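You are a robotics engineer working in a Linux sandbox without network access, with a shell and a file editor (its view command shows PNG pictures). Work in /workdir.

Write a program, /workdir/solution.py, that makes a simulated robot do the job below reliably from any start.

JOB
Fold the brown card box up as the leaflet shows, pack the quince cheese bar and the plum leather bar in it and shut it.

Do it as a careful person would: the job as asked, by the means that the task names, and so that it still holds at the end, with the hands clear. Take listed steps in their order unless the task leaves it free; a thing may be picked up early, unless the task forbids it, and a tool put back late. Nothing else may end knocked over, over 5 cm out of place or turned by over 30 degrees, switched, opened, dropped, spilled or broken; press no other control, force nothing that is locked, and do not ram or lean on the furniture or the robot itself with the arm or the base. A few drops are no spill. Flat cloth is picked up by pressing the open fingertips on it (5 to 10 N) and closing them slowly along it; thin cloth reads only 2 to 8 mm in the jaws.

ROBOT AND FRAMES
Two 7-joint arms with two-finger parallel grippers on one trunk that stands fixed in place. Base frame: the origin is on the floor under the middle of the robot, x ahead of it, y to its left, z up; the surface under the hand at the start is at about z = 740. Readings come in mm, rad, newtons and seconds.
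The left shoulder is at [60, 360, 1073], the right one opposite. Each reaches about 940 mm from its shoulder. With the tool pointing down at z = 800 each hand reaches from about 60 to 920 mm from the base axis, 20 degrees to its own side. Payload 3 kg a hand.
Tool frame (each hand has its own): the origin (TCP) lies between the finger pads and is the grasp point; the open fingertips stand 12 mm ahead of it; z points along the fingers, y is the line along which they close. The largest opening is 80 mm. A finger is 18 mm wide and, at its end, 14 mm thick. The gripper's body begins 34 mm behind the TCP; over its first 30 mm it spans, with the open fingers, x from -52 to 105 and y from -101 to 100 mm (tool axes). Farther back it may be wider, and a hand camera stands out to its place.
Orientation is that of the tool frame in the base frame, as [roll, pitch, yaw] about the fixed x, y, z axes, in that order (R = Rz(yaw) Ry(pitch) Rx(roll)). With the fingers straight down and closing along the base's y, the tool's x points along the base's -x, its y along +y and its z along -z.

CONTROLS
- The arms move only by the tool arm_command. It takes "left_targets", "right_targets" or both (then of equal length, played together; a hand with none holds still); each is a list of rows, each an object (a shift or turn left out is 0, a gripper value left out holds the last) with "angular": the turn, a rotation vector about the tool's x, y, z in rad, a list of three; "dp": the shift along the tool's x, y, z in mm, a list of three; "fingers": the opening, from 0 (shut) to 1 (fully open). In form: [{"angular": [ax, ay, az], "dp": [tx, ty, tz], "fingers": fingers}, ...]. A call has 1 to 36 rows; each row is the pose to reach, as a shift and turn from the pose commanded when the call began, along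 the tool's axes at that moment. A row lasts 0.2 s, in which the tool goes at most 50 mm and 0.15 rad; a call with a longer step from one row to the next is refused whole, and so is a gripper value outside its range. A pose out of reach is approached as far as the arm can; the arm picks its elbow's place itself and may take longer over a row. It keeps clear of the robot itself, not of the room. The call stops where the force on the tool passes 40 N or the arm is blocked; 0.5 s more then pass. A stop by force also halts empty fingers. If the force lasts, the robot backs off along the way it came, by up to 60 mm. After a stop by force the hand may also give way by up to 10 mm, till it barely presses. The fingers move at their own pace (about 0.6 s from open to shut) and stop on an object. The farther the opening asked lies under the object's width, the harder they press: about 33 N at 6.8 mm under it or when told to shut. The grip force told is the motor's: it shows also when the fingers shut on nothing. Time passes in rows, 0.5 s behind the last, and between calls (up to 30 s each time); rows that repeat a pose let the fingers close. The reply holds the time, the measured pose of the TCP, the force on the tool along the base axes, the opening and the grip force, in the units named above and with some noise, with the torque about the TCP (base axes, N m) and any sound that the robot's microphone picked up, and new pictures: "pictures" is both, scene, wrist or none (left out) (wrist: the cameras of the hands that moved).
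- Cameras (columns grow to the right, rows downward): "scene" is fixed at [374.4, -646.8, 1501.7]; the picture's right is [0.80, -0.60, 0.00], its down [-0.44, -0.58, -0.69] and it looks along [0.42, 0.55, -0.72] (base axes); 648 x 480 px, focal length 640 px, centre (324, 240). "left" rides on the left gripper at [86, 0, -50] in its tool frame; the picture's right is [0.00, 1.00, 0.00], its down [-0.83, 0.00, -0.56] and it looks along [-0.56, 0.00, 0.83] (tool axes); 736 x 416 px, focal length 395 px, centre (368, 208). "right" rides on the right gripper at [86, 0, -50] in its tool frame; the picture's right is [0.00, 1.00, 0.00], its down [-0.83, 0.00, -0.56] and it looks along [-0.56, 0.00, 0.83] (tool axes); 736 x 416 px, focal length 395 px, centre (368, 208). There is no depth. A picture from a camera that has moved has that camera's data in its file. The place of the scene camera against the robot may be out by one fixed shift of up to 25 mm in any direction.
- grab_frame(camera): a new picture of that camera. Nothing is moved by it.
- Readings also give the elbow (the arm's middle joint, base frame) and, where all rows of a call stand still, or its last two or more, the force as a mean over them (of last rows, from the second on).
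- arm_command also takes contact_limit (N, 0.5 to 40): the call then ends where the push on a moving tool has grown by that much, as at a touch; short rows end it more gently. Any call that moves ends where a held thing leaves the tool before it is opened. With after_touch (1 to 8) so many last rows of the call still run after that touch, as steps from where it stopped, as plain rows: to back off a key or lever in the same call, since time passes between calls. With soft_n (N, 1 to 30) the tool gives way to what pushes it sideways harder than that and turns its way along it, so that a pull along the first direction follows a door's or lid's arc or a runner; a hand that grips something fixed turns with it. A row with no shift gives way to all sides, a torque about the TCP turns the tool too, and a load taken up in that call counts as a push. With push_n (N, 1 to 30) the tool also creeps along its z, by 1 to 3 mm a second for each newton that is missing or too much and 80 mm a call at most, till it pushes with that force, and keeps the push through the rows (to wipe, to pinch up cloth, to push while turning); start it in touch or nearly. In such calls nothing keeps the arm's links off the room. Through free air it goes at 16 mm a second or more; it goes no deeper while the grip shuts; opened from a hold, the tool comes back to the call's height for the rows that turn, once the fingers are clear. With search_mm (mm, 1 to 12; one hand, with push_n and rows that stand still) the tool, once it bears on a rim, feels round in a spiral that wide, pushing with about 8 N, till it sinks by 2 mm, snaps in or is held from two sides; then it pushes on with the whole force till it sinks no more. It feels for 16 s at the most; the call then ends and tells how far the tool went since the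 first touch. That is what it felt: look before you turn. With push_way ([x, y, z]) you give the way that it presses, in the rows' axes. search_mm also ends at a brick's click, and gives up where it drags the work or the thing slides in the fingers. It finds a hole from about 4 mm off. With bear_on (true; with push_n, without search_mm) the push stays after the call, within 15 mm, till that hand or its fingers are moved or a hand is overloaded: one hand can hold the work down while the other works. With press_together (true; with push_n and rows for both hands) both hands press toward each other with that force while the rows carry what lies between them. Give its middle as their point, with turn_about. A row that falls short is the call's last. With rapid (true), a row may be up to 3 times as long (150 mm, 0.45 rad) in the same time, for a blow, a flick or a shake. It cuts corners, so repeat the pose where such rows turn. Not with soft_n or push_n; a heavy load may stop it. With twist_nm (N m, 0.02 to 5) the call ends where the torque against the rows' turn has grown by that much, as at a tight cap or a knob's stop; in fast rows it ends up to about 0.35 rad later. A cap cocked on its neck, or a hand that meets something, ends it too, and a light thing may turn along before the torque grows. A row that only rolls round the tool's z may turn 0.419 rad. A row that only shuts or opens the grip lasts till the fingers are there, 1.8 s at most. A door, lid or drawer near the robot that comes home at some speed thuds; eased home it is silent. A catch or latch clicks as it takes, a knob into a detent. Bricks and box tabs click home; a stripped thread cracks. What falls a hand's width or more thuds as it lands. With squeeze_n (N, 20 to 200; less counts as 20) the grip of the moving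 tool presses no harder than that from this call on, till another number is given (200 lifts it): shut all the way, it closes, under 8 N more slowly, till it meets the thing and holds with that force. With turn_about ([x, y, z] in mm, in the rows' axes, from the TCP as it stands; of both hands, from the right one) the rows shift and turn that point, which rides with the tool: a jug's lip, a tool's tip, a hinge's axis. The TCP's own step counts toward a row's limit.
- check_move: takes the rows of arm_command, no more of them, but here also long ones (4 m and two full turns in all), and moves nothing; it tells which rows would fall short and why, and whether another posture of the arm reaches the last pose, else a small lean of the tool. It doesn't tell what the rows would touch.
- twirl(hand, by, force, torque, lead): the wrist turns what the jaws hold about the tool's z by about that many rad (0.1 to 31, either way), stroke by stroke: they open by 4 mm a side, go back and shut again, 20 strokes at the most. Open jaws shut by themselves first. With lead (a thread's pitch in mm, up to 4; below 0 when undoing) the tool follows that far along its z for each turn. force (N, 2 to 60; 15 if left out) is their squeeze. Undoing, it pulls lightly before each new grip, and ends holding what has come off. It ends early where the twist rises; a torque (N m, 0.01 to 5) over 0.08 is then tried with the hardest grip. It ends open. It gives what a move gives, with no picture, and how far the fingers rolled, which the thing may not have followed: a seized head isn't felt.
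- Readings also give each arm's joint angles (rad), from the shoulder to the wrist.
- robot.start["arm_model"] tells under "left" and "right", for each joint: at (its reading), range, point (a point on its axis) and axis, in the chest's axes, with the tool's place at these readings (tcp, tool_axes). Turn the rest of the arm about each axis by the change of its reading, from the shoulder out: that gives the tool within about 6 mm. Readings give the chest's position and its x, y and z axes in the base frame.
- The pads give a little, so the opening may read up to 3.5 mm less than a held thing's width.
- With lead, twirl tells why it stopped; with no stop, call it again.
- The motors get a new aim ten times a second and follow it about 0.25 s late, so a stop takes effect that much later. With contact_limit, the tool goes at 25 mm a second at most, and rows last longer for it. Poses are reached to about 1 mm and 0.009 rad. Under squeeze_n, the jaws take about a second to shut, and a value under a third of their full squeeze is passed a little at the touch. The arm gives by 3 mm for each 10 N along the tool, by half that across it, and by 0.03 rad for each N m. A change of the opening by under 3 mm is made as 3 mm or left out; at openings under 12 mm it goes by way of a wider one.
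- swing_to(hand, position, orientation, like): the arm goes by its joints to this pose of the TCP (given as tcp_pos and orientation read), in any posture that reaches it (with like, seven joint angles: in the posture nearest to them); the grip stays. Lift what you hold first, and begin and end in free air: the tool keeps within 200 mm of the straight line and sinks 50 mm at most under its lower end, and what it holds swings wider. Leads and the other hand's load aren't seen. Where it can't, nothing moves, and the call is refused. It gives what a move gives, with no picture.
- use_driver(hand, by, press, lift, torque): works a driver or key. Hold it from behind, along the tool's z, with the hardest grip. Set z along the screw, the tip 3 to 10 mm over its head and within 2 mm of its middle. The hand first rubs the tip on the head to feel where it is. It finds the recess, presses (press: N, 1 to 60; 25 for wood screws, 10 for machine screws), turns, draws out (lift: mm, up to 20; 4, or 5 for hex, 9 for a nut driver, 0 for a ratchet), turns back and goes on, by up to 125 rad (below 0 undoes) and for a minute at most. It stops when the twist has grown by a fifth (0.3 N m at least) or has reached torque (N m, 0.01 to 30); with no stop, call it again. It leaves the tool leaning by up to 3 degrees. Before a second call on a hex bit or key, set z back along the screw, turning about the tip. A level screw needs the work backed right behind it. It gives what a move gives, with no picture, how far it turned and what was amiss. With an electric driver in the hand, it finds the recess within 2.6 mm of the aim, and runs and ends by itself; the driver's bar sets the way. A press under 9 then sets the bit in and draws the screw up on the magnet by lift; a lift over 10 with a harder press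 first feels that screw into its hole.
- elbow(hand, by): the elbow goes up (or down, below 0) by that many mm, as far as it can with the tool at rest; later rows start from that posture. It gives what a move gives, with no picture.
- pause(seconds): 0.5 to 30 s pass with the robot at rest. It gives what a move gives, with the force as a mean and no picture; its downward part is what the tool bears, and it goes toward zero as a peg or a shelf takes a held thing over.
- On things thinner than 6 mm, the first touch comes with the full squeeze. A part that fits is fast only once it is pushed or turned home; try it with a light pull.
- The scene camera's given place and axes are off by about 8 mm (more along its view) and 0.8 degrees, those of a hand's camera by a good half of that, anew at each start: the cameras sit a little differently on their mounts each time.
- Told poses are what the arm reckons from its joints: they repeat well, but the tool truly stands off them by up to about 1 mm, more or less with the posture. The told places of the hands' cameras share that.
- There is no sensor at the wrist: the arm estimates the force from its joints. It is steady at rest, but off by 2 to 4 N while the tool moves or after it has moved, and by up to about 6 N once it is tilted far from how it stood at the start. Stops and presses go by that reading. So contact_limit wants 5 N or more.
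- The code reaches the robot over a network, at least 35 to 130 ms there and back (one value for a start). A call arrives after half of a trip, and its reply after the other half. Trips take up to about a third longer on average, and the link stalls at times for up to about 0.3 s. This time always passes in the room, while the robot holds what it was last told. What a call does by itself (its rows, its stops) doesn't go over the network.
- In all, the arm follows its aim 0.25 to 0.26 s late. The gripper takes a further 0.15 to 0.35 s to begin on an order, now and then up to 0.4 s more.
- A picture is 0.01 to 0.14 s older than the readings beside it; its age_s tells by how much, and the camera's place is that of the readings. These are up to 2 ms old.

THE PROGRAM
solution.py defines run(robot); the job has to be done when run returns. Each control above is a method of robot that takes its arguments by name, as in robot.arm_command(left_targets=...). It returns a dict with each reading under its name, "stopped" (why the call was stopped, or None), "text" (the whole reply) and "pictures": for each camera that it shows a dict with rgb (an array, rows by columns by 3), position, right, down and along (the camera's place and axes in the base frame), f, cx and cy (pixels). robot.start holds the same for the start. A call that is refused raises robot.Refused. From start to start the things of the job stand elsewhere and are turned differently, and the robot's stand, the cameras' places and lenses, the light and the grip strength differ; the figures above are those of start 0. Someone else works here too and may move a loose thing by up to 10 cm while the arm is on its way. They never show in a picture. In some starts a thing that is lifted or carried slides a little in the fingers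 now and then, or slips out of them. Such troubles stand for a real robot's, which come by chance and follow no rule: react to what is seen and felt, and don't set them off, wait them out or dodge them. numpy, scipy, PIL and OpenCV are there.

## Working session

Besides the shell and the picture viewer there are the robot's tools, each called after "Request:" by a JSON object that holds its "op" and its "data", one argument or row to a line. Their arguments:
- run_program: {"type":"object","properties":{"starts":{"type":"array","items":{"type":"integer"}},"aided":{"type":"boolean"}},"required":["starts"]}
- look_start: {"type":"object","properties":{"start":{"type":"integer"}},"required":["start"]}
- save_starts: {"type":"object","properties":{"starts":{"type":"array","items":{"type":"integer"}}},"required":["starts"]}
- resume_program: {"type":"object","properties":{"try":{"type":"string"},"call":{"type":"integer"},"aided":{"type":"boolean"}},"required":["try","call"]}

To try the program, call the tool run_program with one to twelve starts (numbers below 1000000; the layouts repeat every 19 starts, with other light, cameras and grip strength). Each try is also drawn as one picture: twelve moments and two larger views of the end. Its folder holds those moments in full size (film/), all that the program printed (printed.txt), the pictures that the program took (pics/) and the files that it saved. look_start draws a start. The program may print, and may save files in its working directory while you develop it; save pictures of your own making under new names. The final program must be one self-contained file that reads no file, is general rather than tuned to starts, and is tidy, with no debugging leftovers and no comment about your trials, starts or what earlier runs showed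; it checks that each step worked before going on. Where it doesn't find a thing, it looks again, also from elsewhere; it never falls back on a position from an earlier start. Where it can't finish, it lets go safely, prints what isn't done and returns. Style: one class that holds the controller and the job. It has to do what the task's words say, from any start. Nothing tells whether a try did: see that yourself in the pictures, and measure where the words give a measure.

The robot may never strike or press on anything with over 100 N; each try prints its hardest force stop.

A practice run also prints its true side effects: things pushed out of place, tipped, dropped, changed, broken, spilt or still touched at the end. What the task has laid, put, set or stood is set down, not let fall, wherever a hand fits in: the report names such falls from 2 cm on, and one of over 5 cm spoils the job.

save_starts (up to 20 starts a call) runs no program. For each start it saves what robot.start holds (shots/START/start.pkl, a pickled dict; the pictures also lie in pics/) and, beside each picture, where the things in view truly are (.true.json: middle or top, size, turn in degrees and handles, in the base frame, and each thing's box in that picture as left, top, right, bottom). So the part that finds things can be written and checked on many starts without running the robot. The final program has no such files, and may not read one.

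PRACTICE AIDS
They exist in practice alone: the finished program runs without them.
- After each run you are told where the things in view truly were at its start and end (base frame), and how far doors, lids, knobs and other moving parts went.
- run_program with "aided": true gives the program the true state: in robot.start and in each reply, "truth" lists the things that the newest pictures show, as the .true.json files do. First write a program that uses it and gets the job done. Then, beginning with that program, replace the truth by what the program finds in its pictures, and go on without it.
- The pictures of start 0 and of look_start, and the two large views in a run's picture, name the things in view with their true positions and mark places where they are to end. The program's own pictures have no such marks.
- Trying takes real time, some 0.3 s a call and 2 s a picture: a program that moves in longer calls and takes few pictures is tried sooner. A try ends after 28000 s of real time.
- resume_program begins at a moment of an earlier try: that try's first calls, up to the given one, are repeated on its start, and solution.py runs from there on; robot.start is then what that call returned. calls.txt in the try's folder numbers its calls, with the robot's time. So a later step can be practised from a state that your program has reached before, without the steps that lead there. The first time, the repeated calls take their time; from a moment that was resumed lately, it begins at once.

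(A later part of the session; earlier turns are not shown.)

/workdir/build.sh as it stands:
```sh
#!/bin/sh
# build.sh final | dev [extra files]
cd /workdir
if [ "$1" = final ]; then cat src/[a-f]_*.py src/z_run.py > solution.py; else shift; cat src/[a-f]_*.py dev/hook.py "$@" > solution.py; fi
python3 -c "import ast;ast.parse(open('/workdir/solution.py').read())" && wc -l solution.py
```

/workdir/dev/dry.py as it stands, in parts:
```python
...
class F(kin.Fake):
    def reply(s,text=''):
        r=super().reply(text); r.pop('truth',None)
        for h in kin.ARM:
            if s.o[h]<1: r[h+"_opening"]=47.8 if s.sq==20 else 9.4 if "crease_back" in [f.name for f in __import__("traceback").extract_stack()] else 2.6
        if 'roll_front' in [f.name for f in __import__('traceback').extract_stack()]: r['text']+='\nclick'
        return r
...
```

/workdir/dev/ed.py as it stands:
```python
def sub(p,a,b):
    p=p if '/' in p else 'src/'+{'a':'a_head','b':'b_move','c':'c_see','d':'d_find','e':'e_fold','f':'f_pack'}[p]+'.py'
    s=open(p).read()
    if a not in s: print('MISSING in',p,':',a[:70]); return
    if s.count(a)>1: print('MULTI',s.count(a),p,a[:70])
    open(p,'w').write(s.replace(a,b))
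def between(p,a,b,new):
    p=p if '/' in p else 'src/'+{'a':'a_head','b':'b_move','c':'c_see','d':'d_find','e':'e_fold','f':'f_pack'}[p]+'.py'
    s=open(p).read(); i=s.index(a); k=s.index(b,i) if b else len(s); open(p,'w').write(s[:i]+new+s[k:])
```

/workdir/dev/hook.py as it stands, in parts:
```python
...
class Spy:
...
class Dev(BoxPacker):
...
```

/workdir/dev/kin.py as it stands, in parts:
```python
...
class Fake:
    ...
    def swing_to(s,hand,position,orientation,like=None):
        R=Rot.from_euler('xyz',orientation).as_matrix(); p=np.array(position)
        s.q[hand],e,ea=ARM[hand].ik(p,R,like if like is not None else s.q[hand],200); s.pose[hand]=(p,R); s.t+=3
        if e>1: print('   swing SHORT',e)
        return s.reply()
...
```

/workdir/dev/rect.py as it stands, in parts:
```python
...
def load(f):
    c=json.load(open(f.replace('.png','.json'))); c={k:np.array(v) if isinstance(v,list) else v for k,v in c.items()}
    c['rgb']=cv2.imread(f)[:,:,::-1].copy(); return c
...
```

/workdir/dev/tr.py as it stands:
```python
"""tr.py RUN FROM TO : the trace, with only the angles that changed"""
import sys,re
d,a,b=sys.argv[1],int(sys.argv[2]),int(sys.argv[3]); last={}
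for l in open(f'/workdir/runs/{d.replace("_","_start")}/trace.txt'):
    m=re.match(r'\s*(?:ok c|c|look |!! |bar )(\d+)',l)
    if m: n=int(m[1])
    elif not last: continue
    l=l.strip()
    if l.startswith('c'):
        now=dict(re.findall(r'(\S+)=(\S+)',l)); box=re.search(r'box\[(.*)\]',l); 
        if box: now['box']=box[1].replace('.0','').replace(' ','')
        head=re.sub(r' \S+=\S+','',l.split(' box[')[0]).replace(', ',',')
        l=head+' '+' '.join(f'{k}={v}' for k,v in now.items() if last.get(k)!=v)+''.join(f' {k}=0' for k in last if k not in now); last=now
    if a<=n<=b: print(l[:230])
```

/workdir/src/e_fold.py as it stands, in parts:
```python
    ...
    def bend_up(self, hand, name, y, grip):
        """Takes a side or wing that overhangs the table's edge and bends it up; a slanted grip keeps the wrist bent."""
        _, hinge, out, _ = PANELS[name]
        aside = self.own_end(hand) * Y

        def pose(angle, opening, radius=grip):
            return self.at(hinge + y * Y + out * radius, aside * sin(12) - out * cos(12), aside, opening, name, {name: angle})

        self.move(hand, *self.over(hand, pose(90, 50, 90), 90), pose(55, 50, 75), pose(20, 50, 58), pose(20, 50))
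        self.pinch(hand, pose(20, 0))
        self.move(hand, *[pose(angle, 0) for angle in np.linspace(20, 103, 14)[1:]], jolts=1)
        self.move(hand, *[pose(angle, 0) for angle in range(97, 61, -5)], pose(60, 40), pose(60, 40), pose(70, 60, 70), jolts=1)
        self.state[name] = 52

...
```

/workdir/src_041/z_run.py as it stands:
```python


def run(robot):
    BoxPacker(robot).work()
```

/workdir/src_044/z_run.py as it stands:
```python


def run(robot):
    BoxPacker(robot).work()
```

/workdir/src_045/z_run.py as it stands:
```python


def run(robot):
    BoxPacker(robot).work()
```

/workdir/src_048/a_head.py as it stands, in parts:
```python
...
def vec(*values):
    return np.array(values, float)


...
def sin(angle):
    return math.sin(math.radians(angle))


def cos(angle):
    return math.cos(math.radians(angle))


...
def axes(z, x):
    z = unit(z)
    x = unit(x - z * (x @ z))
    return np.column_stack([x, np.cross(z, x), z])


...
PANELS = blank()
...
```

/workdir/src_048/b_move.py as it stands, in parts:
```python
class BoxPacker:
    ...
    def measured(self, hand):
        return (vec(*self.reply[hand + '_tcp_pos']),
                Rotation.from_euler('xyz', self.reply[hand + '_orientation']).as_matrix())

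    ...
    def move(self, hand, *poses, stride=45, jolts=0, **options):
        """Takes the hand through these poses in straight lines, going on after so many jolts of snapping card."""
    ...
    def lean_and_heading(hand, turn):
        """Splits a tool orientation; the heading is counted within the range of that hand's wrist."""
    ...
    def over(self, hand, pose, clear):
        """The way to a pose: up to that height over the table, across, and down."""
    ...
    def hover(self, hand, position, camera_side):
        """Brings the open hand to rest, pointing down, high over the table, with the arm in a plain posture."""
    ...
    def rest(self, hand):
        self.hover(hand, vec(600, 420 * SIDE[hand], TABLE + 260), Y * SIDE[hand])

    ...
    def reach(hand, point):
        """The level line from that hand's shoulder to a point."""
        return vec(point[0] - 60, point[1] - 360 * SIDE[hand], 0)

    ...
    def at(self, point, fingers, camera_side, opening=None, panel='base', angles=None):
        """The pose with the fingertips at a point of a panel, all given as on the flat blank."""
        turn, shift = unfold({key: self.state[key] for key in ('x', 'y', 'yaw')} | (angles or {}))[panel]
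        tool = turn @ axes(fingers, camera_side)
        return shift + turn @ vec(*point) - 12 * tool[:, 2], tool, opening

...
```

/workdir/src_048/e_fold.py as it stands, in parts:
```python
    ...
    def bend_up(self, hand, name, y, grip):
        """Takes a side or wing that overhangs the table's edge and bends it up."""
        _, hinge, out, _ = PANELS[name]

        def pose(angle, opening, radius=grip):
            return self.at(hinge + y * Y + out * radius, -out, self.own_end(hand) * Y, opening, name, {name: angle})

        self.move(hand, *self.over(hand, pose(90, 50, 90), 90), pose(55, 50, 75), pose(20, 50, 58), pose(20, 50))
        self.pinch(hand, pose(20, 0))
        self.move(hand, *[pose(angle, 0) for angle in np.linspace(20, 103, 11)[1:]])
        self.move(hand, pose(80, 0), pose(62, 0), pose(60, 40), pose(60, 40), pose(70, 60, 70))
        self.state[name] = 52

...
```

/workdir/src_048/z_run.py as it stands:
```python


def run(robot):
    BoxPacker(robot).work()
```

Request:
{"op": "resume_program", "data": {
  "try": "048_start316",
  "call": 68,
  "aided": true
}}

```text
start 316: the program ran to its end; ended at 455 s after 132 calls; force stops 0; side effects: none; picture: runs/049_start316/film.png
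truly, at the start (base frame, mm): brown card box middle [701.0, -136.0, 741.0], turned 177.0 degrees; quince cheese bar middle [732.0, 117.0, 750.0], turned -113.0 degrees; brown card box inside top [701.0, -137.0, 743.0], turned 177.0 degrees; plum leather bar middle [885.0, 94.0, 750.0], turned 111.0 degrees; brown card box right lid wing middle [585.0, -350.0, 741.0], turned to 0.0 degrees (shut 90.0, open 0.0); brown card box right back ear middle [581.0, -240.0, 741.0], turned to 0.0 degrees (shut 90.0, open 0.0); brown card box lid middle [691.0, -352.0, 741.0], turned to 0.0 degrees (shut 90.0, open 0.0); brown card box back wall middle [696.0, -246.0, 741.0], turned to -0.0 degrees (shut 90.0, open 0.0); brown card box lid flap middle [686.0, -452.0, 741.0], turned to 0.0 degrees (shut 90.0, open 0.0); brown card box inner wall middle [709.0, 29.0, 741.0], turned to 0.0 degrees (shut 90.0, open 0.0); brown card box right front ear middle [591.0, -18.0, 741.0], turned to -0.0 degrees (shut 90.0, open 0.0); brown card box right side middle [586.0, -130.0, 741.0], turned to 0.0 degrees (shut 90.0, open 0.0); brown card box left lid wing middle [796.0, -360.0, 741.0], turned to 0.0 degrees (shut 90.0, open 0.0); brown card box wall top middle [708.0, 2.0, 741.0], turned to -0.0 degrees (shut 90.0, open 0.0); brown card box left back ear middle [811.0, -251.0, 741.0], turned to 0.0 degrees (shut 90.0, open 0.0); brown card box front wall middle [707.0, -25.0, 741.0], turned to -0.0 degrees (shut 90.0, open 0.0)
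truly, at the end (base frame, mm): brown card box middle [591.0, -60.0, 742.0], turned -1.0 degrees; brown card box inside top [591.0, -59.0, 743.0], turned -1.0 degrees; brown card box wall top middle [589.0, -144.0, 790.0], turned to 81.6 degrees (shut 90.0, open 0.0); brown card box front wall middle [589.0, -147.0, 766.0], turned to 89.5 degrees (shut 90.0, open 0.0); brown card box inner wall middle [589.0, -140.0, 767.0], turned to 97.5 degrees (shut 90.0, open 0.0); brown card box right front ear middle [652.0, -145.0, 766.0], turned to 89.6 degrees (shut 90.0, open 0.0); brown card box left front ear middle [526.0, -143.0, 766.0], turned to 89.6 degrees (shut 90.0, open 0.0); brown card box right side middle [683.0, -62.0, 766.0], turned to 88.8 degrees (shut 90.0, open 0.0); brown card box left side middle [499.0, -59.0, 766.0], turned to 88.8 degrees (shut 90.0, open 0.0); brown card box right back ear middle [657.0, 24.0, 766.0], turned to 84.0 degrees (shut 90.0, open 0.0); brown card box left back ear middle [527.0, 27.0, 766.0], turned to 83.7 degrees (shut 90.0, open 0.0); brown card box lid flap middle [596.0, 257.0, 742.0], turned to 0.1 degrees (shut 90.0, open 0.0); brown card box back wall middle [593.0, 50.0, 742.0], turned to 0.0 degrees (shut 90.0, open 0.0); brown card box lid middle [595.0, 156.0, 742.0], turned to -0.0 degrees (shut 90.0, open 0.0); brown card box right lid wing middle [700.0, 157.0, 742.0], turned to 0.5 degrees (shut 90.0, open 0.0); brown card box left lid wing middle [489.0, 161.0, 742.0], turned to 0.2 degrees (shut 90.0, open 0.0)
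truly, parts that move: brown card box right lid wing turns from 90 (shut) to 0 (open) degrees: 0 at the start, 0 to 0.5 on the way, 0.5 at the end; brown card box right back ear turns from 90 (shut) to 0 (open) degrees: 0 at the start, -27.9 to 147.3 on the way, 84 at the end; brown card box lid turns from 90 (shut) to 0 (open) degrees: 0 at the start, -0.2 to 1.3 on the way, -0 at the end; brown card box back wall turns from 90 (shut) to 0 (open) degrees: -0 at the start, -1.7 to 0.3 on the way, 0 at the end; brown card box lid flap turns from 90 (shut) to 0 (open) degrees: 0 at the start, 0 to 0.1 on the way, 0.1 at the end; brown card box inner wall turns from 90 (shut) to 0 (open) degrees: 0 at the start, 0 to 109 on the way, 97.5 at the end; brown card box right front ear turns from 90 (shut) to 0 (open) degrees: -0 at the start, -27.9 to 146.7 on the way, 89.6 at the end; brown card box right side turns from 90 (shut) to 0 (open) degrees: 0 at the start, 0 to 146.7 on the way, 88.8 at the end
```

```bash
cd /workdir; cut -c1-170 runs/049_start316/loud.txt; python3 dev/tr.py 049_316 0 50 | cut -c1-150; echo ...; python3 dev/tr.py 049_316 108 132 | cut -c1-190
```

```text
ok c7 t152 a side bent | s-=51
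ok c20 t195 a side stand | s-=87 e-+=-11 e--=-11
ok c35 t230 a side bent | s+=50
ok c48 t274 a side stand | s+=87 e++=-11 e+-=-11
ok c76 t333 ears are not folded in | e-+=84 e++=84
ok c98 t385 ears are not folded in | e--=84 e+-=84
ok c109 t412 front wall raised | front=29
  !! 120 stopped in row 8 (right hand): the held thing left the tool; the commanded pose is now the measured one
  !! 126 heard: click, click
  look 132 r t455 sh0.94 (71 -61 179.1) front=89 top=50 inner=28 err x0.7 y-1.0 yaw0.1 front-0.2 top-31.6 inner-69.5 BAD
ok c132 t455 front wall locked | front=90 top=82 inner=98 s-=89 e-+=90 s+=89 e++=90
look 1 r t137 sh0.94 (92 -139 -4.3) s-=1 err x1.2 y-2.0 yaw-0.3 s-1.0
c2 t141 r[491,-127,753] o50.0 F[0,0,-1] q-0.2/-2.0/1.1  box=612,-137,742,176
c3 t143 r[491,-127,753] o2.7 F[1,0,2] q-0.2/-2.0/1.1 s-=18.9 box=615,-137,742,176
c4 t146 r[530,-130,776] o2.7 F[-4,0,7] q0.3/-0.3/0.8 s-=102.6 box=613,-136,741,176
c5 t149 r[494,-128,818] o59.6 F[0,0,-1] q-0.1/-1.0/0.4 s-=50.6 box=613,-138,742,175
c6 t152 r[576,-240,970] o79.8 F[1,-1,1] q-0.1/0.0/0.8 
look 7 r t152 sh0.91 (94 -140 -4.6) s-=50 err x1.7 y-1.9 yaw0.4 s--0.3
ok c7 t152 a side bent | s-=51
look 8 r t152 sh0.91 (94 -140 -4.6) s-=50 err x1.6 y-2.0 yaw0.4 s--0.3
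c9 t155 r[526,-132,767] o79.8 F[-1,0,0] q-0.0/0.2/0.6 
c10 t162 r[561,-134,766] o26.0 F[-6,1,17] q0.0/0.2/1.1 s-=130.9 box=619,-137,741,175
c11 t169  s-=131.4 box=620,-137,741,175
c12 t172 r[528,-133,824] o76.4 F[0,0,-2] q0.0/0.1/0.7 s-=76.7 box=622,-138,742,175
c13 t174 r[576,-241,970] o80.0 F[1,-1,2] q-0.1/0.0/0.8 
look 14 r t174 sh0.89 (102 -140 -4.8) s-=77 err x1.2 y-2.3 yaw0.2 s--0.2
c15 t177 r[554,-133,768] o80.0 F[0,-2,1] q-0.0/0.2/0.6 
c16 t184 r[585,-135,767] o31.7 F[-7,-2,19] q0.0/0.2/1.1 e--=-24.0 s-=145.6 e-+=-24.0 box=626,-138,741,175
c17 t191  e--=-27.9 s-=146.7 e-+=-27.9
c18 t193 r[556,-135,824] o78.1 F[0,0,-2] q-0.0/0.1/0.7 e--=-11.2 s-=87.0 e-+=-11.2 box=629,-139,742,175
c19 t195 r[585,-242,970] o78.1 F[-1,-1,-1] q-0.1/0.0/0.8 
look 20 r t195 sh0.97 (109 -140 -5.2) s-=87 err x1.3 y-1.3 yaw-0.2 s-0.4
ok c20 t195 a side stand | s-=87 e-+=-11 e--=-11
c21 t197 r[650,-247,969] o78.1 F[-1,-2,-2] q-0.1/0.0/0.9 
look 22 r t197 sh0.96 (109 -140 -5.2) s+=1 err x0.7 y-1.2 yaw-0.2 s+-0.3
c23 t200 r[533,-182,778] o34.4 F[0,0,2] q-0.1/0.0/0.3 
c24 t201 r[532,-182,778] o2.7 F[-1,1,1] q-0.1/0.0/0.3 s-=87.4
c25 t207 r[701,-130,778] o2.7 F[0,-1,2] q-0.6/0.7/0.9 box=608,-182,742,0
c26 t208 r[701,-130,778] o33.8 F[0,-1,2] q-0.6/0.7/0.9 s-=87.0
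c27 t209 r[703,-130,828] o33.8 F[0,-2,1] q-0.6/0.6/0.9 
c28 t215 r[579,-284,971] o79.8 F[0,0,0] q-0.4/0.0/0.8 
look 29 r t215 sh0.93 (88 -185 -180.0) s+=2 err x0.7 y-2.7 yaw0.0 s+1.8
c30 t220 r[486,-182,753] o49.8 F[-2,0,1] q-0.9/0.2/-0.4 
c31 t222 r[486,-182,753] o2.7 F[0,1,3] q-0.9/0.2/-0.4 s-=86.8 s+=18.2 box=610,-181,742,1
c32 t225 r[525,-182,776] o2.7 F[-1,0,3] q0.0/-0.2/0.8 s-=86.7 s+=102.4 box=608,-183,742,0
c33 t228 r[489,-182,818] o60.3 F[1,0,-1] q-0.7/-0.9/0.1 s-=86.6 s+=50.4 box=609,-183,742,0
c34 t230 r[578,-288,970] o80.0 F[0,1,-1] q-0.8/0.1/0.8 
look 35 r t230 sh0.93 (88 -186 179.8) s+=51 err x0.4 y-3.0 yaw-0.2 s+0.5
ok c35 t230 a side bent | s+=50
look 36 r t230 sh0.94 (88 -186 179.8) s+=51 err x0.4 y-3.0 yaw-0.2 s+0.5
c37 t234 r[520,-186,767] o80.0 F[1,-1,2] q-0.5/0.6/0.6 
c38 t241 r[556,-185,765] o26.0 F[-4,-2,20] q-0.5/0.5/1.1 s+=134.0 box=613,-182,741,0
c39 t247  
c40 t250 r[523,-185,824] o75.8 F[1,1,1] q-0.6/0.5/0.7 s-=86.5 s+=78.4 box=615,-183,742,0
c41 t252 r[579,-290,969] o79.8 F[0,0,0] q-0.8/0.1/0.8 
look 42 r t252 sh0.95 (94 -185 179.8) s+=79 err x0.5 y-2.3 yaw-0.2 s+0.7
c43 t255 r[548,-184,767] o79.8 F[1,-1,0] q-0.5/0.6/0.7 
c44 t262 r[577,-184,767] o33.4 F[-6,0,21] q-0.5/0.5/1.1 e+-=-24.3 s+=145.7 e++=-24.4 box=618,-182,741,0
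c45 t269  e+-=-28.0 s+=146.8 e++=-28.1
c46 t271 r[549,-184,825] o76.0 F[2,0,-1] q-0.6/0.5/0.8 e+-=-11.4 s+=87.1 e++=-11.4 box=621,-183,742,0
c47 t274 r[585,-289,970] o80.0 F[2,0,-1] q-0.8/0.1/0.8 
look 48 r t274 sh0.96 (101 -185 180.0) s+=88 err x1.0 y-1.8 yaw-0.0 s+0.8
ok c48 t274 a side stand | s+=87 e++=-11 e+-=-11
c49 t276 r[622,-314,970] o80.0 F[-1,-1,2] q-0.8/0.2/0.9 
look 50 r t276 sh0.96 (101 -185 -180.0)  err x0.9 y-1.7 yaw0.0
ear e++ -13 true -11.4
ear e-+ -14 true -11.2
...
c108 t412 r[589,-216,970] o80.0 F[-1,-1,0] q0.1/-0.0/0.8 
look 109 r t412 sh0.92 (69 -61 179.4) front=28 err x0.7 y-1.3 yaw0.4 front-0.7
ok c109 t412 front wall raised | front=29
c110 t414 r[588,-190,970] o80.0 F[1,-2,2] q0.1/-0.0/0.8 
look 111 r t414 sh0.89 (69 -61 179.4) front=29 top=-0 inner=-1 err x1.1 y-1.4 yaw0.4 front0.0 top-0.2 inner-1.5
c112 t418 l[591,67,969] o79.8 F[0,1,0] q0.3/-0.1/0.9 
look 113 l t418 sh0.95 (69 -62 179.5)  err x0.8 y-2.2 yaw0.5
c114 t420 l[589,16,766] o20.2 F[0,-1,-1] q0.4/0.1/0.3 
c115 t422 l[590,16,757] o20.2 F[-2,2,8] q0.4/0.1/0.3 s-=86.4 front=28.5 box=590,-61,741,-1
look 116 r t422 sh0.95 (70 -62 179.3)  err x0.6 y-0.7 yaw0.3
c117 t426 r[587,-296,768] o50.0 F[3,-3,2] q0.1/0.7/0.5 e--=84.1
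c118 t430 r[589,-189,827] o49.8 F[0,-5,1] q0.1/0.6/0.5 e--=84.2 e+-=84.1 front=85.3 e-+=89.1 top=6.0 inner=5.0 e++=89.0 box=590,-61,742,-1
c119 t432 r[590,-132,798] o43.3 F[1,-6,4] q0.2/0.6/0.4 e--=84.1 s-=87.4 e+-=83.8 s+=87.3 front=90.7 e-+=94.9 top=74.4 inner=12.3 e++=95.2 box=590,-60,741,-1
!! 120 stopped in row 8 (right hand): the held thing left the tool; the commanded pose is now the measured one
c120 t435 r[590,-132,769] o34.0 F[-1,-1,1] q-0.2/0.3/0.5 e--=84.0 s-=90.6 s+=90.6 front=90.5 e-+=91.7 top=97.2 inner=45.4 e++=91.7 box=590,-61,741,-1
c121 t436 l[591,17,757] o20.4 F[-5,4,9] q0.4/0.1/0.3 front=90.3 e-+=90.7 top=97.6 inner=47.4 e++=90.8 box=591,-61,741,-1
c122 t437 r[590,-133,766] o31.5 F[1,0,4] q-0.2/0.3/0.5 e-+=90.1 top=98.0 inner=50.4 e++=90.2
c123 t438 r[590,-139,766] o22.5 F[0,3,3] q-0.2/0.3/0.4 s-=89.7 s+=89.7 front=88.7 e-+=89.5 top=93.4 inner=66.9 e++=89.5 box=591,-62,742,-1
c124 t440 r[590,-144,766] o9.2 F[0,-3,1] q-0.2/0.2/0.5 s-=88.3 s+=88.2 front=89.9 e-+=89.6 top=71.4 inner=109.0 e++=89.6 box=591,-61,742,-1
c125 t442 r[590,-144,766] o13.2 F[0,0,-1] q-0.2/0.2/0.5 s-=88.5 e+-=83.7 s+=88.5 front=89.6 top=76.1 inner=102.8 box=591,-60,741,-1
!! 126 heard: click, click
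c126 t444 r[591,-144,758] o13.2 F[1,0,10] q-0.2/0.2/0.4 s-=88.8 s+=88.8 front=89.5 top=81.6 inner=97.5
c127 t445 r[590,-144,758] o40.1 F[0,-1,1] q-0.2/0.2/0.4 box=591,-61,741,-1
c128 t447 r[589,-145,874] o40.1 F[1,0,-2] q-0.3/0.1/0.6 
c129 t448 l[590,16,821] o20.2 F[1,1,-2] q0.5/0.1/0.4 box=591,-60,742,-1
c130 t451 l[600,420,999] o80.0 F[-1,1,-2] q0.3/-0.0/0.9 
c131 t455 r[590,-191,969] o80.0 F[2,-1,0] q-0.1/0.0/0.8 
look 132 r t455 sh0.94 (71 -61 179.1) front=89 top=50 inner=28 err x0.7 y-1.0 yaw0.1 front-0.2 top-31.6 inner-69.5 BAD
ok c132 t455 front wall locked | front=90 top=82 inner=98 s-=89 e-+=90 s+=89 e++=90
```

```bash
cd /workdir; head -3 runs/049_start316/calls.txt | cut -c1-80; grep -n " 21[45]\.[0-9] s" runs/049_start316/calls.txt | cut -c1-80; python3 - <<'EOF'
import pickle,glob
for d in sorted(glob.glob('/workdir/runs/048_start*')):
    try: L=pickle.load(open(d+'/log.pkl','rb'))
    except Exception as e: continue
    r=L[0]['reply']; print(d[-3:], {k:v for k,v in r.items() if 'chest pos' in k})
EOF
```

```text
1 3.6 s arm_command
2 5.2 s arm_command
3 5.4 s grab_frame
96:96 215.4 s arm_command
97:97 215.6 s grab_frame
192 {'chest position': [0.2, -0.1, 1073.1]}
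213 {'chest position': [0.0, 0.1, 1073.1]}
236 {'chest position': [0.1, 0.1, 1073.1]}
256 {'chest position': [0.2, 0.0, 1073.0]}
276 {'chest position': [0.1, 0.0, 1072.8]}
296 {'chest position': [0.1, 0.0, 1073.0]}
316 {'chest position': [-0.1, -0.1, 1073.0]}
338 {'chest position': [-0.1, 0.0, 1072.9]}
358 {'chest position': [0.0, 0.0, 1073.0]}
378 {'chest position': [-0.1, 0.1, 1073.0]}
398 {'chest position': [-0.2, 0.2, 1073.0]}
406 {'chest position': [-0.1, -0.0, 1073.0]}
```

```bash
cd /workdir; cat > dev/x1.py <<'EOF'

def run(robot):
    j = Dev(Spy(robot)); hand = 'right'
    j.rest('left')
    for tilt, level in ((0, None), (0, 5), (12, None), (12, 5), (12, -5)):
        for y, q3 in ((-135, 0), (-185, -.4), (-185, -.8), (-150, .4)):
            j.state = {'x': 608, 'y': y, 'yaw': 0}; name = 'side', -1
            _, hinge, out, _ = PANELS[name]; aside = -Y
            def pose(angle, opening, radius=22):
                return j.at(hinge + out * radius, aside * sin(tilt) - out * cos(tilt), aside, opening, name, {name: angle})
            p, t = vec(578, y - 104, 970), axes(-Z, -Y)
            try:
                j.hover(hand, p, -Y)
                line = j.reach(hand, p); sh = math.atan2(line[1], line[0])
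                j.reply = j.robot.swing_to(hand=hand, position=p.tolist(), like=[sh - .8 * q3, .2, q3, 2, 0, .9, sh - math.radians(j.lean_and_heading(hand, t)[1])], orientation=Rotation.from_matrix(t).as_euler('xyz').tolist())
                j.aim[hand] = j.measured(hand); q0 = j.reply['right_joint angles']; t0 = j.reply['time_s']
                way = [pose(55, 50, 75)] + ([] if level is None else [pose(level, 50, 62)]) + [pose(20, 50, 58)]
                j.move(hand, *j.over(hand, pose(90, 50, 90), 90), *way)
                print(tilt, level, y, 'q3 %.1f' % q0[2], '->', np.round(j.reply['right_joint angles'], 1).tolist(), 't %.1f' % (j.reply['time_s'] - t0))
            except Hitch as e: print(tilt, level, y, q3, e, j.reply['text'][:0], np.round(j.reply['right_joint angles'], 1).tolist())
            try: j.move(hand, pose(55, 50, 75), pose(90, 50, 110))
            except Hitch as e: print('  back', e)
EOF
./build.sh dev dev/x1.py
```

```text
1204 solution.py
```

Request:
{"op": "run_program", "data": {
  "starts": [0],
  "aided": true
}}

```text
start 0: the program ran to its end; ended at 230 s after 81 calls; force stops 0; side effects: none; picture: runs/050_start0/film.png
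truly, at the start (base frame, mm): brown card box middle [685.0, -94.0, 741.0], turned -155.0 degrees; quince cheese bar middle [622.0, 224.0, 750.0], turned 64.0 degrees; brown card box inside top [686.0, -95.0, 743.0], turned -155.0 degrees; plum leather bar middle [845.0, 185.0, 750.0], turned 88.0 degrees; brown card box right back ear middle [628.0, -243.0, 741.0], turned to 0.0 degrees (shut 90.0, open 0.0); brown card box inner wall middle [615.0, 55.0, 741.0], turned to 0.0 degrees (shut 90.0, open 0.0); brown card box right lid wing middle [683.0, -337.0, 741.0], turned to 0.0 degrees (shut 90.0, open 0.0); brown card box back wall middle [733.0, -194.0, 741.0], turned to -0.0 degrees (shut 90.0, open 0.0); brown card box left front ear middle [742.0, 57.0, 741.0], turned to -0.0 degrees (shut 90.0, open 0.0); brown card box wall top middle [626.0, 31.0, 741.0], turned to -0.0 degrees (shut 90.0, open 0.0); brown card box right side middle [581.0, -143.0, 741.0], turned to 0.0 degrees (shut 90.0, open 0.0); brown card box lid middle [778.0, -289.0, 741.0], turned to 0.0 degrees (shut 90.0, open 0.0); brown card box front wall middle [638.0, 6.0, 741.0], turned to -0.0 degrees (shut 90.0, open 0.0); brown card box lid flap middle [821.0, -381.0, 741.0], turned to 0.0 degrees (shut 90.0, open 0.0); brown card box left back ear middle [837.0, -144.0, 741.0], turned to 0.0 degrees (shut 90.0, open 0.0); brown card box left lid wing middle [874.0, -247.0, 741.0], turned to 0.0 degrees (shut 90.0, open 0.0)
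truly, at the end (base frame, mm): brown card box middle [685.0, -94.0, 741.0], turned -155.0 degrees; quince cheese bar middle [622.0, 224.0, 750.0], turned 64.0 degrees; brown card box inside top [686.0, -95.0, 743.0], turned -155.0 degrees; plum leather bar middle [845.0, 185.0, 750.0], turned 88.0 degrees; brown card box right side middle [581.0, -143.0, 741.0], turned to 0.0 degrees (shut 90.0, open 0.0); brown card box right front ear middle [533.0, -41.0, 741.0], turned to -0.0 degrees (shut 90.0, open 0.0); brown card box right back ear middle [628.0, -243.0, 741.0], turned to 0.0 degrees (shut 90.0, open 0.0); brown card box front wall middle [638.0, 6.0, 741.0], turned to -0.0 degrees (shut 90.0, open 0.0); brown card box wall top middle [626.0, 31.0, 741.0], turned to -0.0 degrees (shut 90.0, open 0.0); brown card box back wall middle [733.0, -194.0, 741.0], turned to -0.0 degrees (shut 90.0, open 0.0); brown card box inner wall middle [615.0, 55.0, 741.0], turned to 0.0 degrees (shut 90.0, open 0.0); brown card box right lid wing middle [683.0, -337.0, 741.0], turned to 0.0 degrees (shut 90.0, open 0.0); brown card box left side middle [790.0, -44.0, 741.0], turned to 0.0 degrees (shut 90.0, open 0.0); brown card box lid middle [778.0, -289.0, 741.0], turned to 0.0 degrees (shut 90.0, open 0.0); brown card box left front ear middle [742.0, 57.0, 741.0], turned to -0.0 degrees (shut 90.0, open 0.0); brown card box left back ear middle [837.0, -144.0, 741.0], turned to 0.0 degrees (shut 90.0, open 0.0)
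truly, parts that move: brown card box right back ear turns from 90 (shut) to 0 (open) degrees: 0 at the start, 0 to 0 on the way, 0 at the end; brown card box inner wall turns from 90 (shut) to 0 (open) degrees: 0 at the start, 0 to 0 on the way, 0 at the end; brown card box right lid wing turns from 90 (shut) to 0 (open) degrees: 0 at the start, 0 to 0 on the way, 0 at the end; brown card box back wall turns from 90 (shut) to 0 (open) degrees: -0 at the start, -0 to -0 on the way, -0 at the end; brown card box left front ear turns from 90 (shut) to 0 (open) degrees: -0 at the start, -0 to -0 on the way, -0 at the end; brown card box wall top turns from 90 (shut) to 0 (open) degrees: -0 at the start, -0 to -0 on the way, -0 at the end; brown card box right side turns from 90 (shut) to 0 (open) degrees: 0 at the start, 0 to 0 on the way, 0 at the end; brown card box lid turns from 90 (shut) to 0 (open) degrees: 0 at the start, 0 to 0 on the way, 0 at the end
0 None -135 q3 0.0 -> [0.7, 0.5, 0.1, 2.6, -2.4, 1.2, 1.5] t 4.7
0 None -185 q3 -0.2 -> [0.4, 0.5, 0.2, 2.7, -2.5, 1.3, 1.5] t 5.4
0 None -185 q3 -0.5 -> [0.4, 0.5, 0.2, 2.7, -2.5, 1.3, 1.5] t 5.6
0 None -150 q3 0.3 -> [1.0, 0.5, -0.2, 2.6, -2.4, 1.2, 1.6] t 4.2
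0 5 -135 q3 0.1 -> [0.7, 0.5, 0.1, 2.6, -2.4, 1.3, 1.5] t 5.6
0 5 -185 q3 -0.2 -> [0.5, 0.5, 0.2, 2.7, -2.5, 1.3, 1.5] t 6.0
0 5 -185 q3 -0.5 -> [0.4, 0.5, 0.2, 2.7, -2.5, 1.3, 1.5] t 6.4
0 5 -150 q3 0.2 -> [0.5, 0.5, 0.2, 2.6, -2.4, 1.3, 1.5] t 5.5
12 None -135 q3 0.1 -> [1.1, 0.6, -0.3, 2.5, -2.0, 1.1, 1.5] t 4.0
12 None -185 q3 -0.1 -> [1.2, 0.6, -0.4, 2.6, -2.1, 1.0, 1.6] t 4.0
12 None -185 q3 -0.5 -> [2.3, 1.7, -0.9, 2.7, 0.1, -0.3, 0.4] t 4.0
12 None -150 q3 0.0 -> [0.9, 0.6, -0.1, 2.5, -2.1, 1.2, 1.5] t 4.0
12 5 -135 q3 0.1 -> [1.1, 0.6, -0.2, 2.5, -2.0, 1.1, 1.5] t 4.8
12 5 -185 q3 -0.1 -> [1.2, 0.6, -0.4, 2.6, -2.1, 1.1, 1.6] t 4.8
12 5 -185 q3 -0.4 -> [0.9, 0.5, -0.2, 2.6, -2.1, 1.1, 1.5] t 5.6
12 5 -150 q3 0.1 -> [0.9, 0.6, -0.0, 2.5, -2.1, 1.2, 1.5] t 4.8
12 -5 -135 0 the right arm could not follow  [1.2, 0.9, -0.2, 2.4, -1.8, 1.4, 1.7]
12 -5 -185 -0.4 the right arm could not follow  [1.3, 0.9, -0.3, 2.5, -1.9, 1.4, 1.8]
12 -5 -185 -0.8 the right arm could not follow  [0.8, 0.8, 0.1, 2.5, -2.1, 1.7, 1.7]
12 -5 -150 0.4 the right arm could not follow  [1.0, 0.8, -0.0, 2.4, -2.0, 1.6, 1.7]
```

```bash
cd /workdir; grep "reach" runs/050_start0/loud.txt | cut -c1-200; cat > /tmp/e4.py <<'EOF'
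exec(open('dev/ed.py').read())
sub('e','''        """Takes a side or wing that overhangs the table's edge and bends it up; a slanted grip keeps the wrist bent."""
''','''        """Takes a side or wing that overhangs the table's edge and bends it up.

        The slanted grip and the dip on the way in keep the wrist clear of its limits.
        """
''')
sub('e','''pose(55, 50, 75), pose(20, 50, 58), pose(20, 50))''','''pose(55, 50, 75),
                  pose(8, 50, 60), pose(20, 50, 56), pose(20, 50))''')
EOF
python3 /tmp/e4.py; ./build.sh dev; python3 dev/dry.py 0 520 2>&1 | tail -3 | cut -c1-170
```

```text
  !! 68 right hand out of reach, approached as far as the arm can: row 20 (row 20: the arm would meet the robot's body; short by 8.0 mm and 0.105 rad)
  !! 72 right hand out of reach, approached as far as the arm can: row 20 (row 20: the arm would meet the robot's body; short by 8.0 mm and 0.105 rad)
  !! 76 right hand out of reach, approached as far as the arm can: row 19 (row 19: the arm would meet the robot's body; short by 8.0 mm and 0.105 rad)
  !! 80 right hand out of reach, approached as far as the arm can: row 20 (row 20: the arm would meet the robot's body; short by 8.0 mm and 0.105 rad)
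1186 solution.py
   [fake call 246]  right LIMIT j2 [2.18, 1.73, -0.96, 2.57, 0.01, -0.3, 0.45] < step <lambda> bend_up pinch
The box is folded, packed and shut.
robot s 709.6 calls 327 cpu 30.538420101
```

Request:
{"op": "run_program", "data": {
  "starts": [406,1007,1027,1048,1069,1089,1115,1135,1152,1176,1180,1201],
  "aided": true
}}

```text
start 406: the program ran to its end; ended at 859 s after 388 calls; force stops 1, the hardest at 40 N; side effects: none; picture: runs/051_start406/film.png
truly, at the start (base frame, mm): brown card box middle [701.0, -189.0, 741.0], turned -178.0 degrees; quince cheese bar middle [660.0, 140.0, 750.0], turned -129.0 degrees; brown card box inside top [701.0, -190.0, 743.0], turned -178.0 degrees; plum leather bar middle [882.0, 165.0, 750.0], turned 116.0 degrees; brown card box right back ear middle [590.0, -303.0, 741.0], turned to 0.0 degrees (shut 90.0, open 0.0); brown card box right side middle [585.0, -193.0, 741.0], turned to 0.0 degrees (shut 90.0, open 0.0); brown card box right lid wing middle [604.0, -412.0, 741.0], turned to 0.0 degrees (shut 90.0, open 0.0); brown card box right front ear middle [581.0, -81.0, 741.0], turned to -0.0 degrees (shut 90.0, open 0.0); brown card box back wall middle [705.0, -299.0, 741.0], turned to -0.0 degrees (shut 90.0, open 0.0); brown card box lid middle [709.0, -405.0, 741.0], turned to 0.0 degrees (shut 90.0, open 0.0); brown card box front wall middle [696.0, -78.0, 741.0], turned to -0.0 degrees (shut 90.0, open 0.0); brown card box inner wall middle [694.0, -24.0, 741.0], turned to 0.0 degrees (shut 90.0, open 0.0); brown card box wall top middle [695.0, -51.0, 741.0], turned to -0.0 degrees (shut 90.0, open 0.0); brown card box lid flap middle [714.0, -506.0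, 741.0], turned to 0.0 degrees (shut 90.0, open 0.0)
truly, at the end (base frame, mm): brown card box wall top middle [612.0, 279.0, 790.0], turned to 80.8 degrees (shut 90.0, open 0.0); brown card box front wall middle [612.0, 282.0, 766.0], turned to 89.5 degrees (shut 90.0, open 0.0); brown card box inner wall middle [612.0, 275.0, 767.0], turned to 98.2 degrees (shut 90.0, open 0.0); brown card box lid flap middle [612.0, 272.0, 767.0], turned to 88.6 degrees (shut 90.0, open 0.0); brown card box lid middle [611.0, 190.0, 788.0], turned to 91.5 degrees (shut 90.0, open 0.0); brown card box right lid wing middle [526.0, 193.0, 770.0], turned to 93.5 degrees (shut 90.0, open 0.0); brown card box right side middle [520.0, 196.0, 766.0], turned to 89.2 degrees (shut 90.0, open 0.0); brown card box left side middle [703.0, 195.0, 766.0], turned to 89.4 degrees (shut 90.0, open 0.0); brown card box back wall middle [611.0, 109.0, 766.0], turned to 89.4 degrees (shut 90.0, open 0.0)
truly, parts that move: brown card box right back ear turns from 90 (shut) to 0 (open) degrees: 0 at the start, -27.9 to 147 on the way, 89.5 at the end; brown card box right side turns from 90 (shut) to 0 (open) degrees: 0 at the start, 0 to 146.8 on the way, 89.2 at the end; brown card box right lid wing turns from 90 (shut) to 0 (open) degrees: 0 at the start, 0 to 157.6 on the way, 93.5 at the end; brown card box right front ear turns from 90 (shut) to 0 (open) degrees: -0 at the start, -28 to 146.4 on the way, 89.6 at the end; brown card box back wall turns from 90 (shut) to 0 (open) degrees: -0 at the start, -1.5 to 90.5 on the way, 89.4 at the end; brown card box lid turns from 90 (shut) to 0 (open) degrees: 0 at the start, -1.8 to 91.5 on the way, 91.5 at the end; brown card box front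 wall turns from 90 (shut) to 0 (open) degrees: -0 at the start, -0.9 to 90.7 on the way, 89.5 at the end; brown card box inner wall turns from 90 (shut) to 0 (open) degrees: 0 at the start, 0 to 110.4 on the way, 98.2 at the end
Moving the plum leather bar: the left hand was stopped: stopped in row 5 (left hand): the force on the tool changed by as much as was asked; the commanded pose now lies on the row's line, as far along as the tool got
The box is folded, packed and shut.

start 1007: the program ran to its end; ended at 874 s after 410 calls; force stops 3, the hardest at 40 N; side effects: none; picture: runs/051_start1007/film.png
truly, at the start (base frame, mm): brown card box middle [685.0, -94.0, 741.0], turned -155.0 degrees; quince cheese bar middle [622.0, 224.0, 750.0], turned 64.0 degrees; brown card box inside top [686.0, -95.0, 743.0], turned -155.0 degrees; plum leather bar middle [845.0, 185.0, 750.0], turned 88.0 degrees; brown card box right side middle [581.0, -143.0, 741.0], turned to 0.0 degrees (shut 90.0, open 0.0); brown card box inner wall middle [615.0, 55.0, 741.0], turned to 0.0 degrees (shut 90.0, open 0.0); brown card box right back ear middle [628.0, -243.0, 741.0], turned to 0.0 degrees (shut 90.0, open 0.0); brown card box left front ear middle [742.0, 57.0, 741.0], turned to -0.0 degrees (shut 90.0, open 0.0); brown card box wall top middle [626.0, 31.0, 741.0], turned to -0.0 degrees (shut 90.0, open 0.0); brown card box right front ear middle [533.0, -41.0, 741.0], turned to -0.0 degrees (shut 90.0, open 0.0); brown card box front wall middle [638.0, 6.0, 741.0], turned to -0.0 degrees (shut 90.0, open 0.0); brown card box right lid wing middle [683.0, -337.0, 741.0], turned to 0.0 degrees (shut 90.0, open 0.0); brown card box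 back wall middle [733.0, -194.0, 741.0], turned to -0.0 degrees (shut 90.0, open 0.0); brown card box lid middle [778.0, -289.0, 741.0], turned to 0.0 degrees (shut 90.0, open 0.0); brown card box left side middle [790.0, -44.0, 741.0], turned to 0.0 degrees (shut 90.0, open 0.0)
truly, at the end (base frame, mm): brown card box wall top middle [608.0, 285.0, 790.0], turned to 79.4 degrees (shut 90.0, open 0.0); brown card box front wall middle [608.0, 289.0, 766.0], turned to 89.5 degrees (shut 90.0, open 0.0); brown card box inner wall middle [608.0, 282.0, 767.0], turned to 99.6 degrees (shut 90.0, open 0.0); brown card box lid flap middle [608.0, 278.0, 765.0], turned to 87.0 degrees (shut 90.0, open 0.0); brown card box lid middle [611.0, 196.0, 787.0], turned to 93.0 degrees (shut 90.0, open 0.0); brown card box right lid wing middle [525.0, 196.0, 768.0], turned to 94.5 degrees (shut 90.0, open 0.0); brown card box right side middle [519.0, 199.0, 766.0], turned to 89.4 degrees (shut 90.0, open 0.0); brown card box left side middle [702.0, 205.0, 766.0], turned to 89.5 degrees (shut 90.0, open 0.0); brown card box back wall middle [614.0, 115.0, 766.0], turned to 88.8 degrees (shut 90.0, open 0.0)
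truly, parts that move: brown card box right side turns from 90 (shut) to 0 (open) degrees: 0 at the start, 0 to 151 on the way, 89.4 at the end; brown card box inner wall turns from 90 (shut) to 0 (open) degrees: 0 at the start, 0 to 113.3 on the way, 99.6 at the end; brown card box right back ear turns from 90 (shut) to 0 (open) degrees: 0 at the start, -45.6 to 147 on the way, 89.5 at the end; brown card box left front ear turns from 90 (shut) to 0 (open) degrees: -0 at the start, -48.6 to 147.4 on the way, 89.6 at the end; brown card box wall top turns from 90 (shut) to 0 (open) degrees: -0 at the start, -0.1 to 97.7 on the way, 79.4 at the end; brown card box right front ear turns from 90 (shut) to 0 (open) degrees: -0 at the start, -45.7 to 147.1 on the way, 89.6 at the end; brown card box front wall turns from 90 (shut) to 0 (open) degrees: -0 at the start, -0 to 90.6 on the way, 89.5 at the end; brown card box right lid wing turns from 90 (shut) to 0 (open) degrees: 0 at the start, 0 to 158.9 on the way, 94.5 at the end
While a side does not stand: the right hand was stopped: stopped in row 31 (right hand): the force on the tool passed its limit at 40 N (the readings are from after the stop); the commanded pose is now the measured one
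While a side does not stand: the right hand was stopped: stopped in row 32 (right hand): the force on the tool passed its limit at 40 N (the readings are from after the stop); the commanded pose is now the measured one
Moving the plum leather bar: the plum leather bar is not in the fingers
The box is folded, packed and shut.

start 1027: the program ran to its end; ended at 830 s after 375 calls; force stops 0; side effects: none; picture: runs/051_start1027/film.png
truly, at the start (base frame, mm): brown card box middle [676.0, -277.0, 741.0], turned 160.0 degrees; quince cheese bar middle [605.0, 43.0, 750.0], turned -126.0 degrees; brown card box inside top [676.0, -278.0, 743.0], turned 160.0 degrees; plum leather bar middle [833.0, 47.0, 750.0], turned 43.0 degrees; brown card box right back ear middle [531.0, -342.0, 741.0], turned to 0.0 degrees (shut 90.0, open 0.0); brown card box right side middle [567.0, -238.0, 741.0], turned to 0.0 degrees (shut 90.0, open 0.0); brown card box right lid wing middle [503.0, -448.0, 741.0], turned to 0.0 degrees (shut 90.0, open 0.0); brown card box right front ear middle [605.0, -132.0, 741.0], turned to -0.0 degrees (shut 90.0, open 0.0); brown card box back wall middle [639.0, -381.0, 741.0], turned to -0.0 degrees (shut 90.0, open 0.0); brown card box lid middle [604.0, -480.0, 741.0], turned to 0.0 degrees (shut 90.0, open 0.0); brown card box front wall middle [714.0, -172.0, 741.0], turned to -0.0 degrees (shut 90.0, open 0.0); brown card box wall top middle [723.0, -147.0, 741.0], turned to -0.0 degrees (shut 90.0, open 0.0); brown card box inner wall middle [732.0, -121.0, 741.0], turned to 0.0 degrees (shut 90.0, open 0.0); brown card box left back ear middle [748.0, -419.0, 741.0], turned to 0.0 degrees (shut 90.0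, open 0.0); brown card box left side middle [785.0, -316.0, 741.0], turned to 0.0 degrees (shut 90.0, open 0.0); brown card box lid flap middle [570.0, -576.0, 741.0], turned to 0.0 degrees (shut 90.0, open 0.0)
truly, at the end (base frame, mm): brown card box wall top middle [616.0, 290.0, 790.0], turned to 80.8 degrees (shut 90.0, open 0.0); brown card box lid flap middle [616.0, 281.0, 777.0], turned to 88.8 degrees (shut 90.0, open 0.0); brown card box front wall middle [616.0, 293.0, 766.0], turned to 89.5 degrees (shut 90.0, open 0.0); brown card box inner wall middle [616.0, 286.0, 767.0], turned to 98.3 degrees (shut 90.0, open 0.0); brown card box lid middle [617.0, 199.0, 793.0], turned to 90.3 degrees (shut 90.0, open 0.0); brown card box right lid wing middle [532.0, 201.0, 775.0], turned to 94.2 degrees (shut 90.0, open 0.0); brown card box right side middle [525.0, 205.0, 766.0], turned to 89.0 degrees (shut 90.0, open 0.0); brown card box left side middle [709.0, 208.0, 766.0], turned to 89.5 degrees (shut 90.0, open 0.0); brown card box back wall middle [619.0, 118.0, 766.0], turned to 87.2 degrees (shut 90.0, open 0.0)
truly, parts that move: brown card box right back ear turns from 90 (shut) to 0 (open) degrees: 0 at the start, -25.8 to 147.2 on the way, 89.4 at the end; brown card box right side turns from 90 (shut) to 0 (open) degrees: 0 at the start, 0 to 145.4 on the way, 89 at the end; brown card box right lid wing turns from 90 (shut) to 0 (open) degrees: 0 at the start, 0 to 158.7 on the way, 94.2 at the end; brown card box right front ear turns from 90 (shut) to 0 (open) degrees: -0 at the start, -25.8 to 147.6 on the way, 89.6 at the end; brown card box back wall turns from 90 (shut) to 0 (open) degrees: -0 at the start, -1.3 to 90.5 on the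 way, 87.2 at the end; brown card box lid turns from 90 (shut) to 0 (open) degrees: 0 at the start, -2.3 to 90.3 on the way, 90.3 at the end; brown card box front wall turns from 90 (shut) to 0 (open) degrees: -0 at the start, -0.1 to 90.7 on the way, 89.5 at the end; brown card box wall top turns from 90 (shut) to 0 (open) degrees: -0 at the start, -0.1 to 98.1 on the way, 80.8 at the end
The box is folded, packed and shut.

start 1048: the program ran to its end; ended at 782 s after 361 calls; force stops 0; side effects: none; picture: runs/051_start1048/film.png
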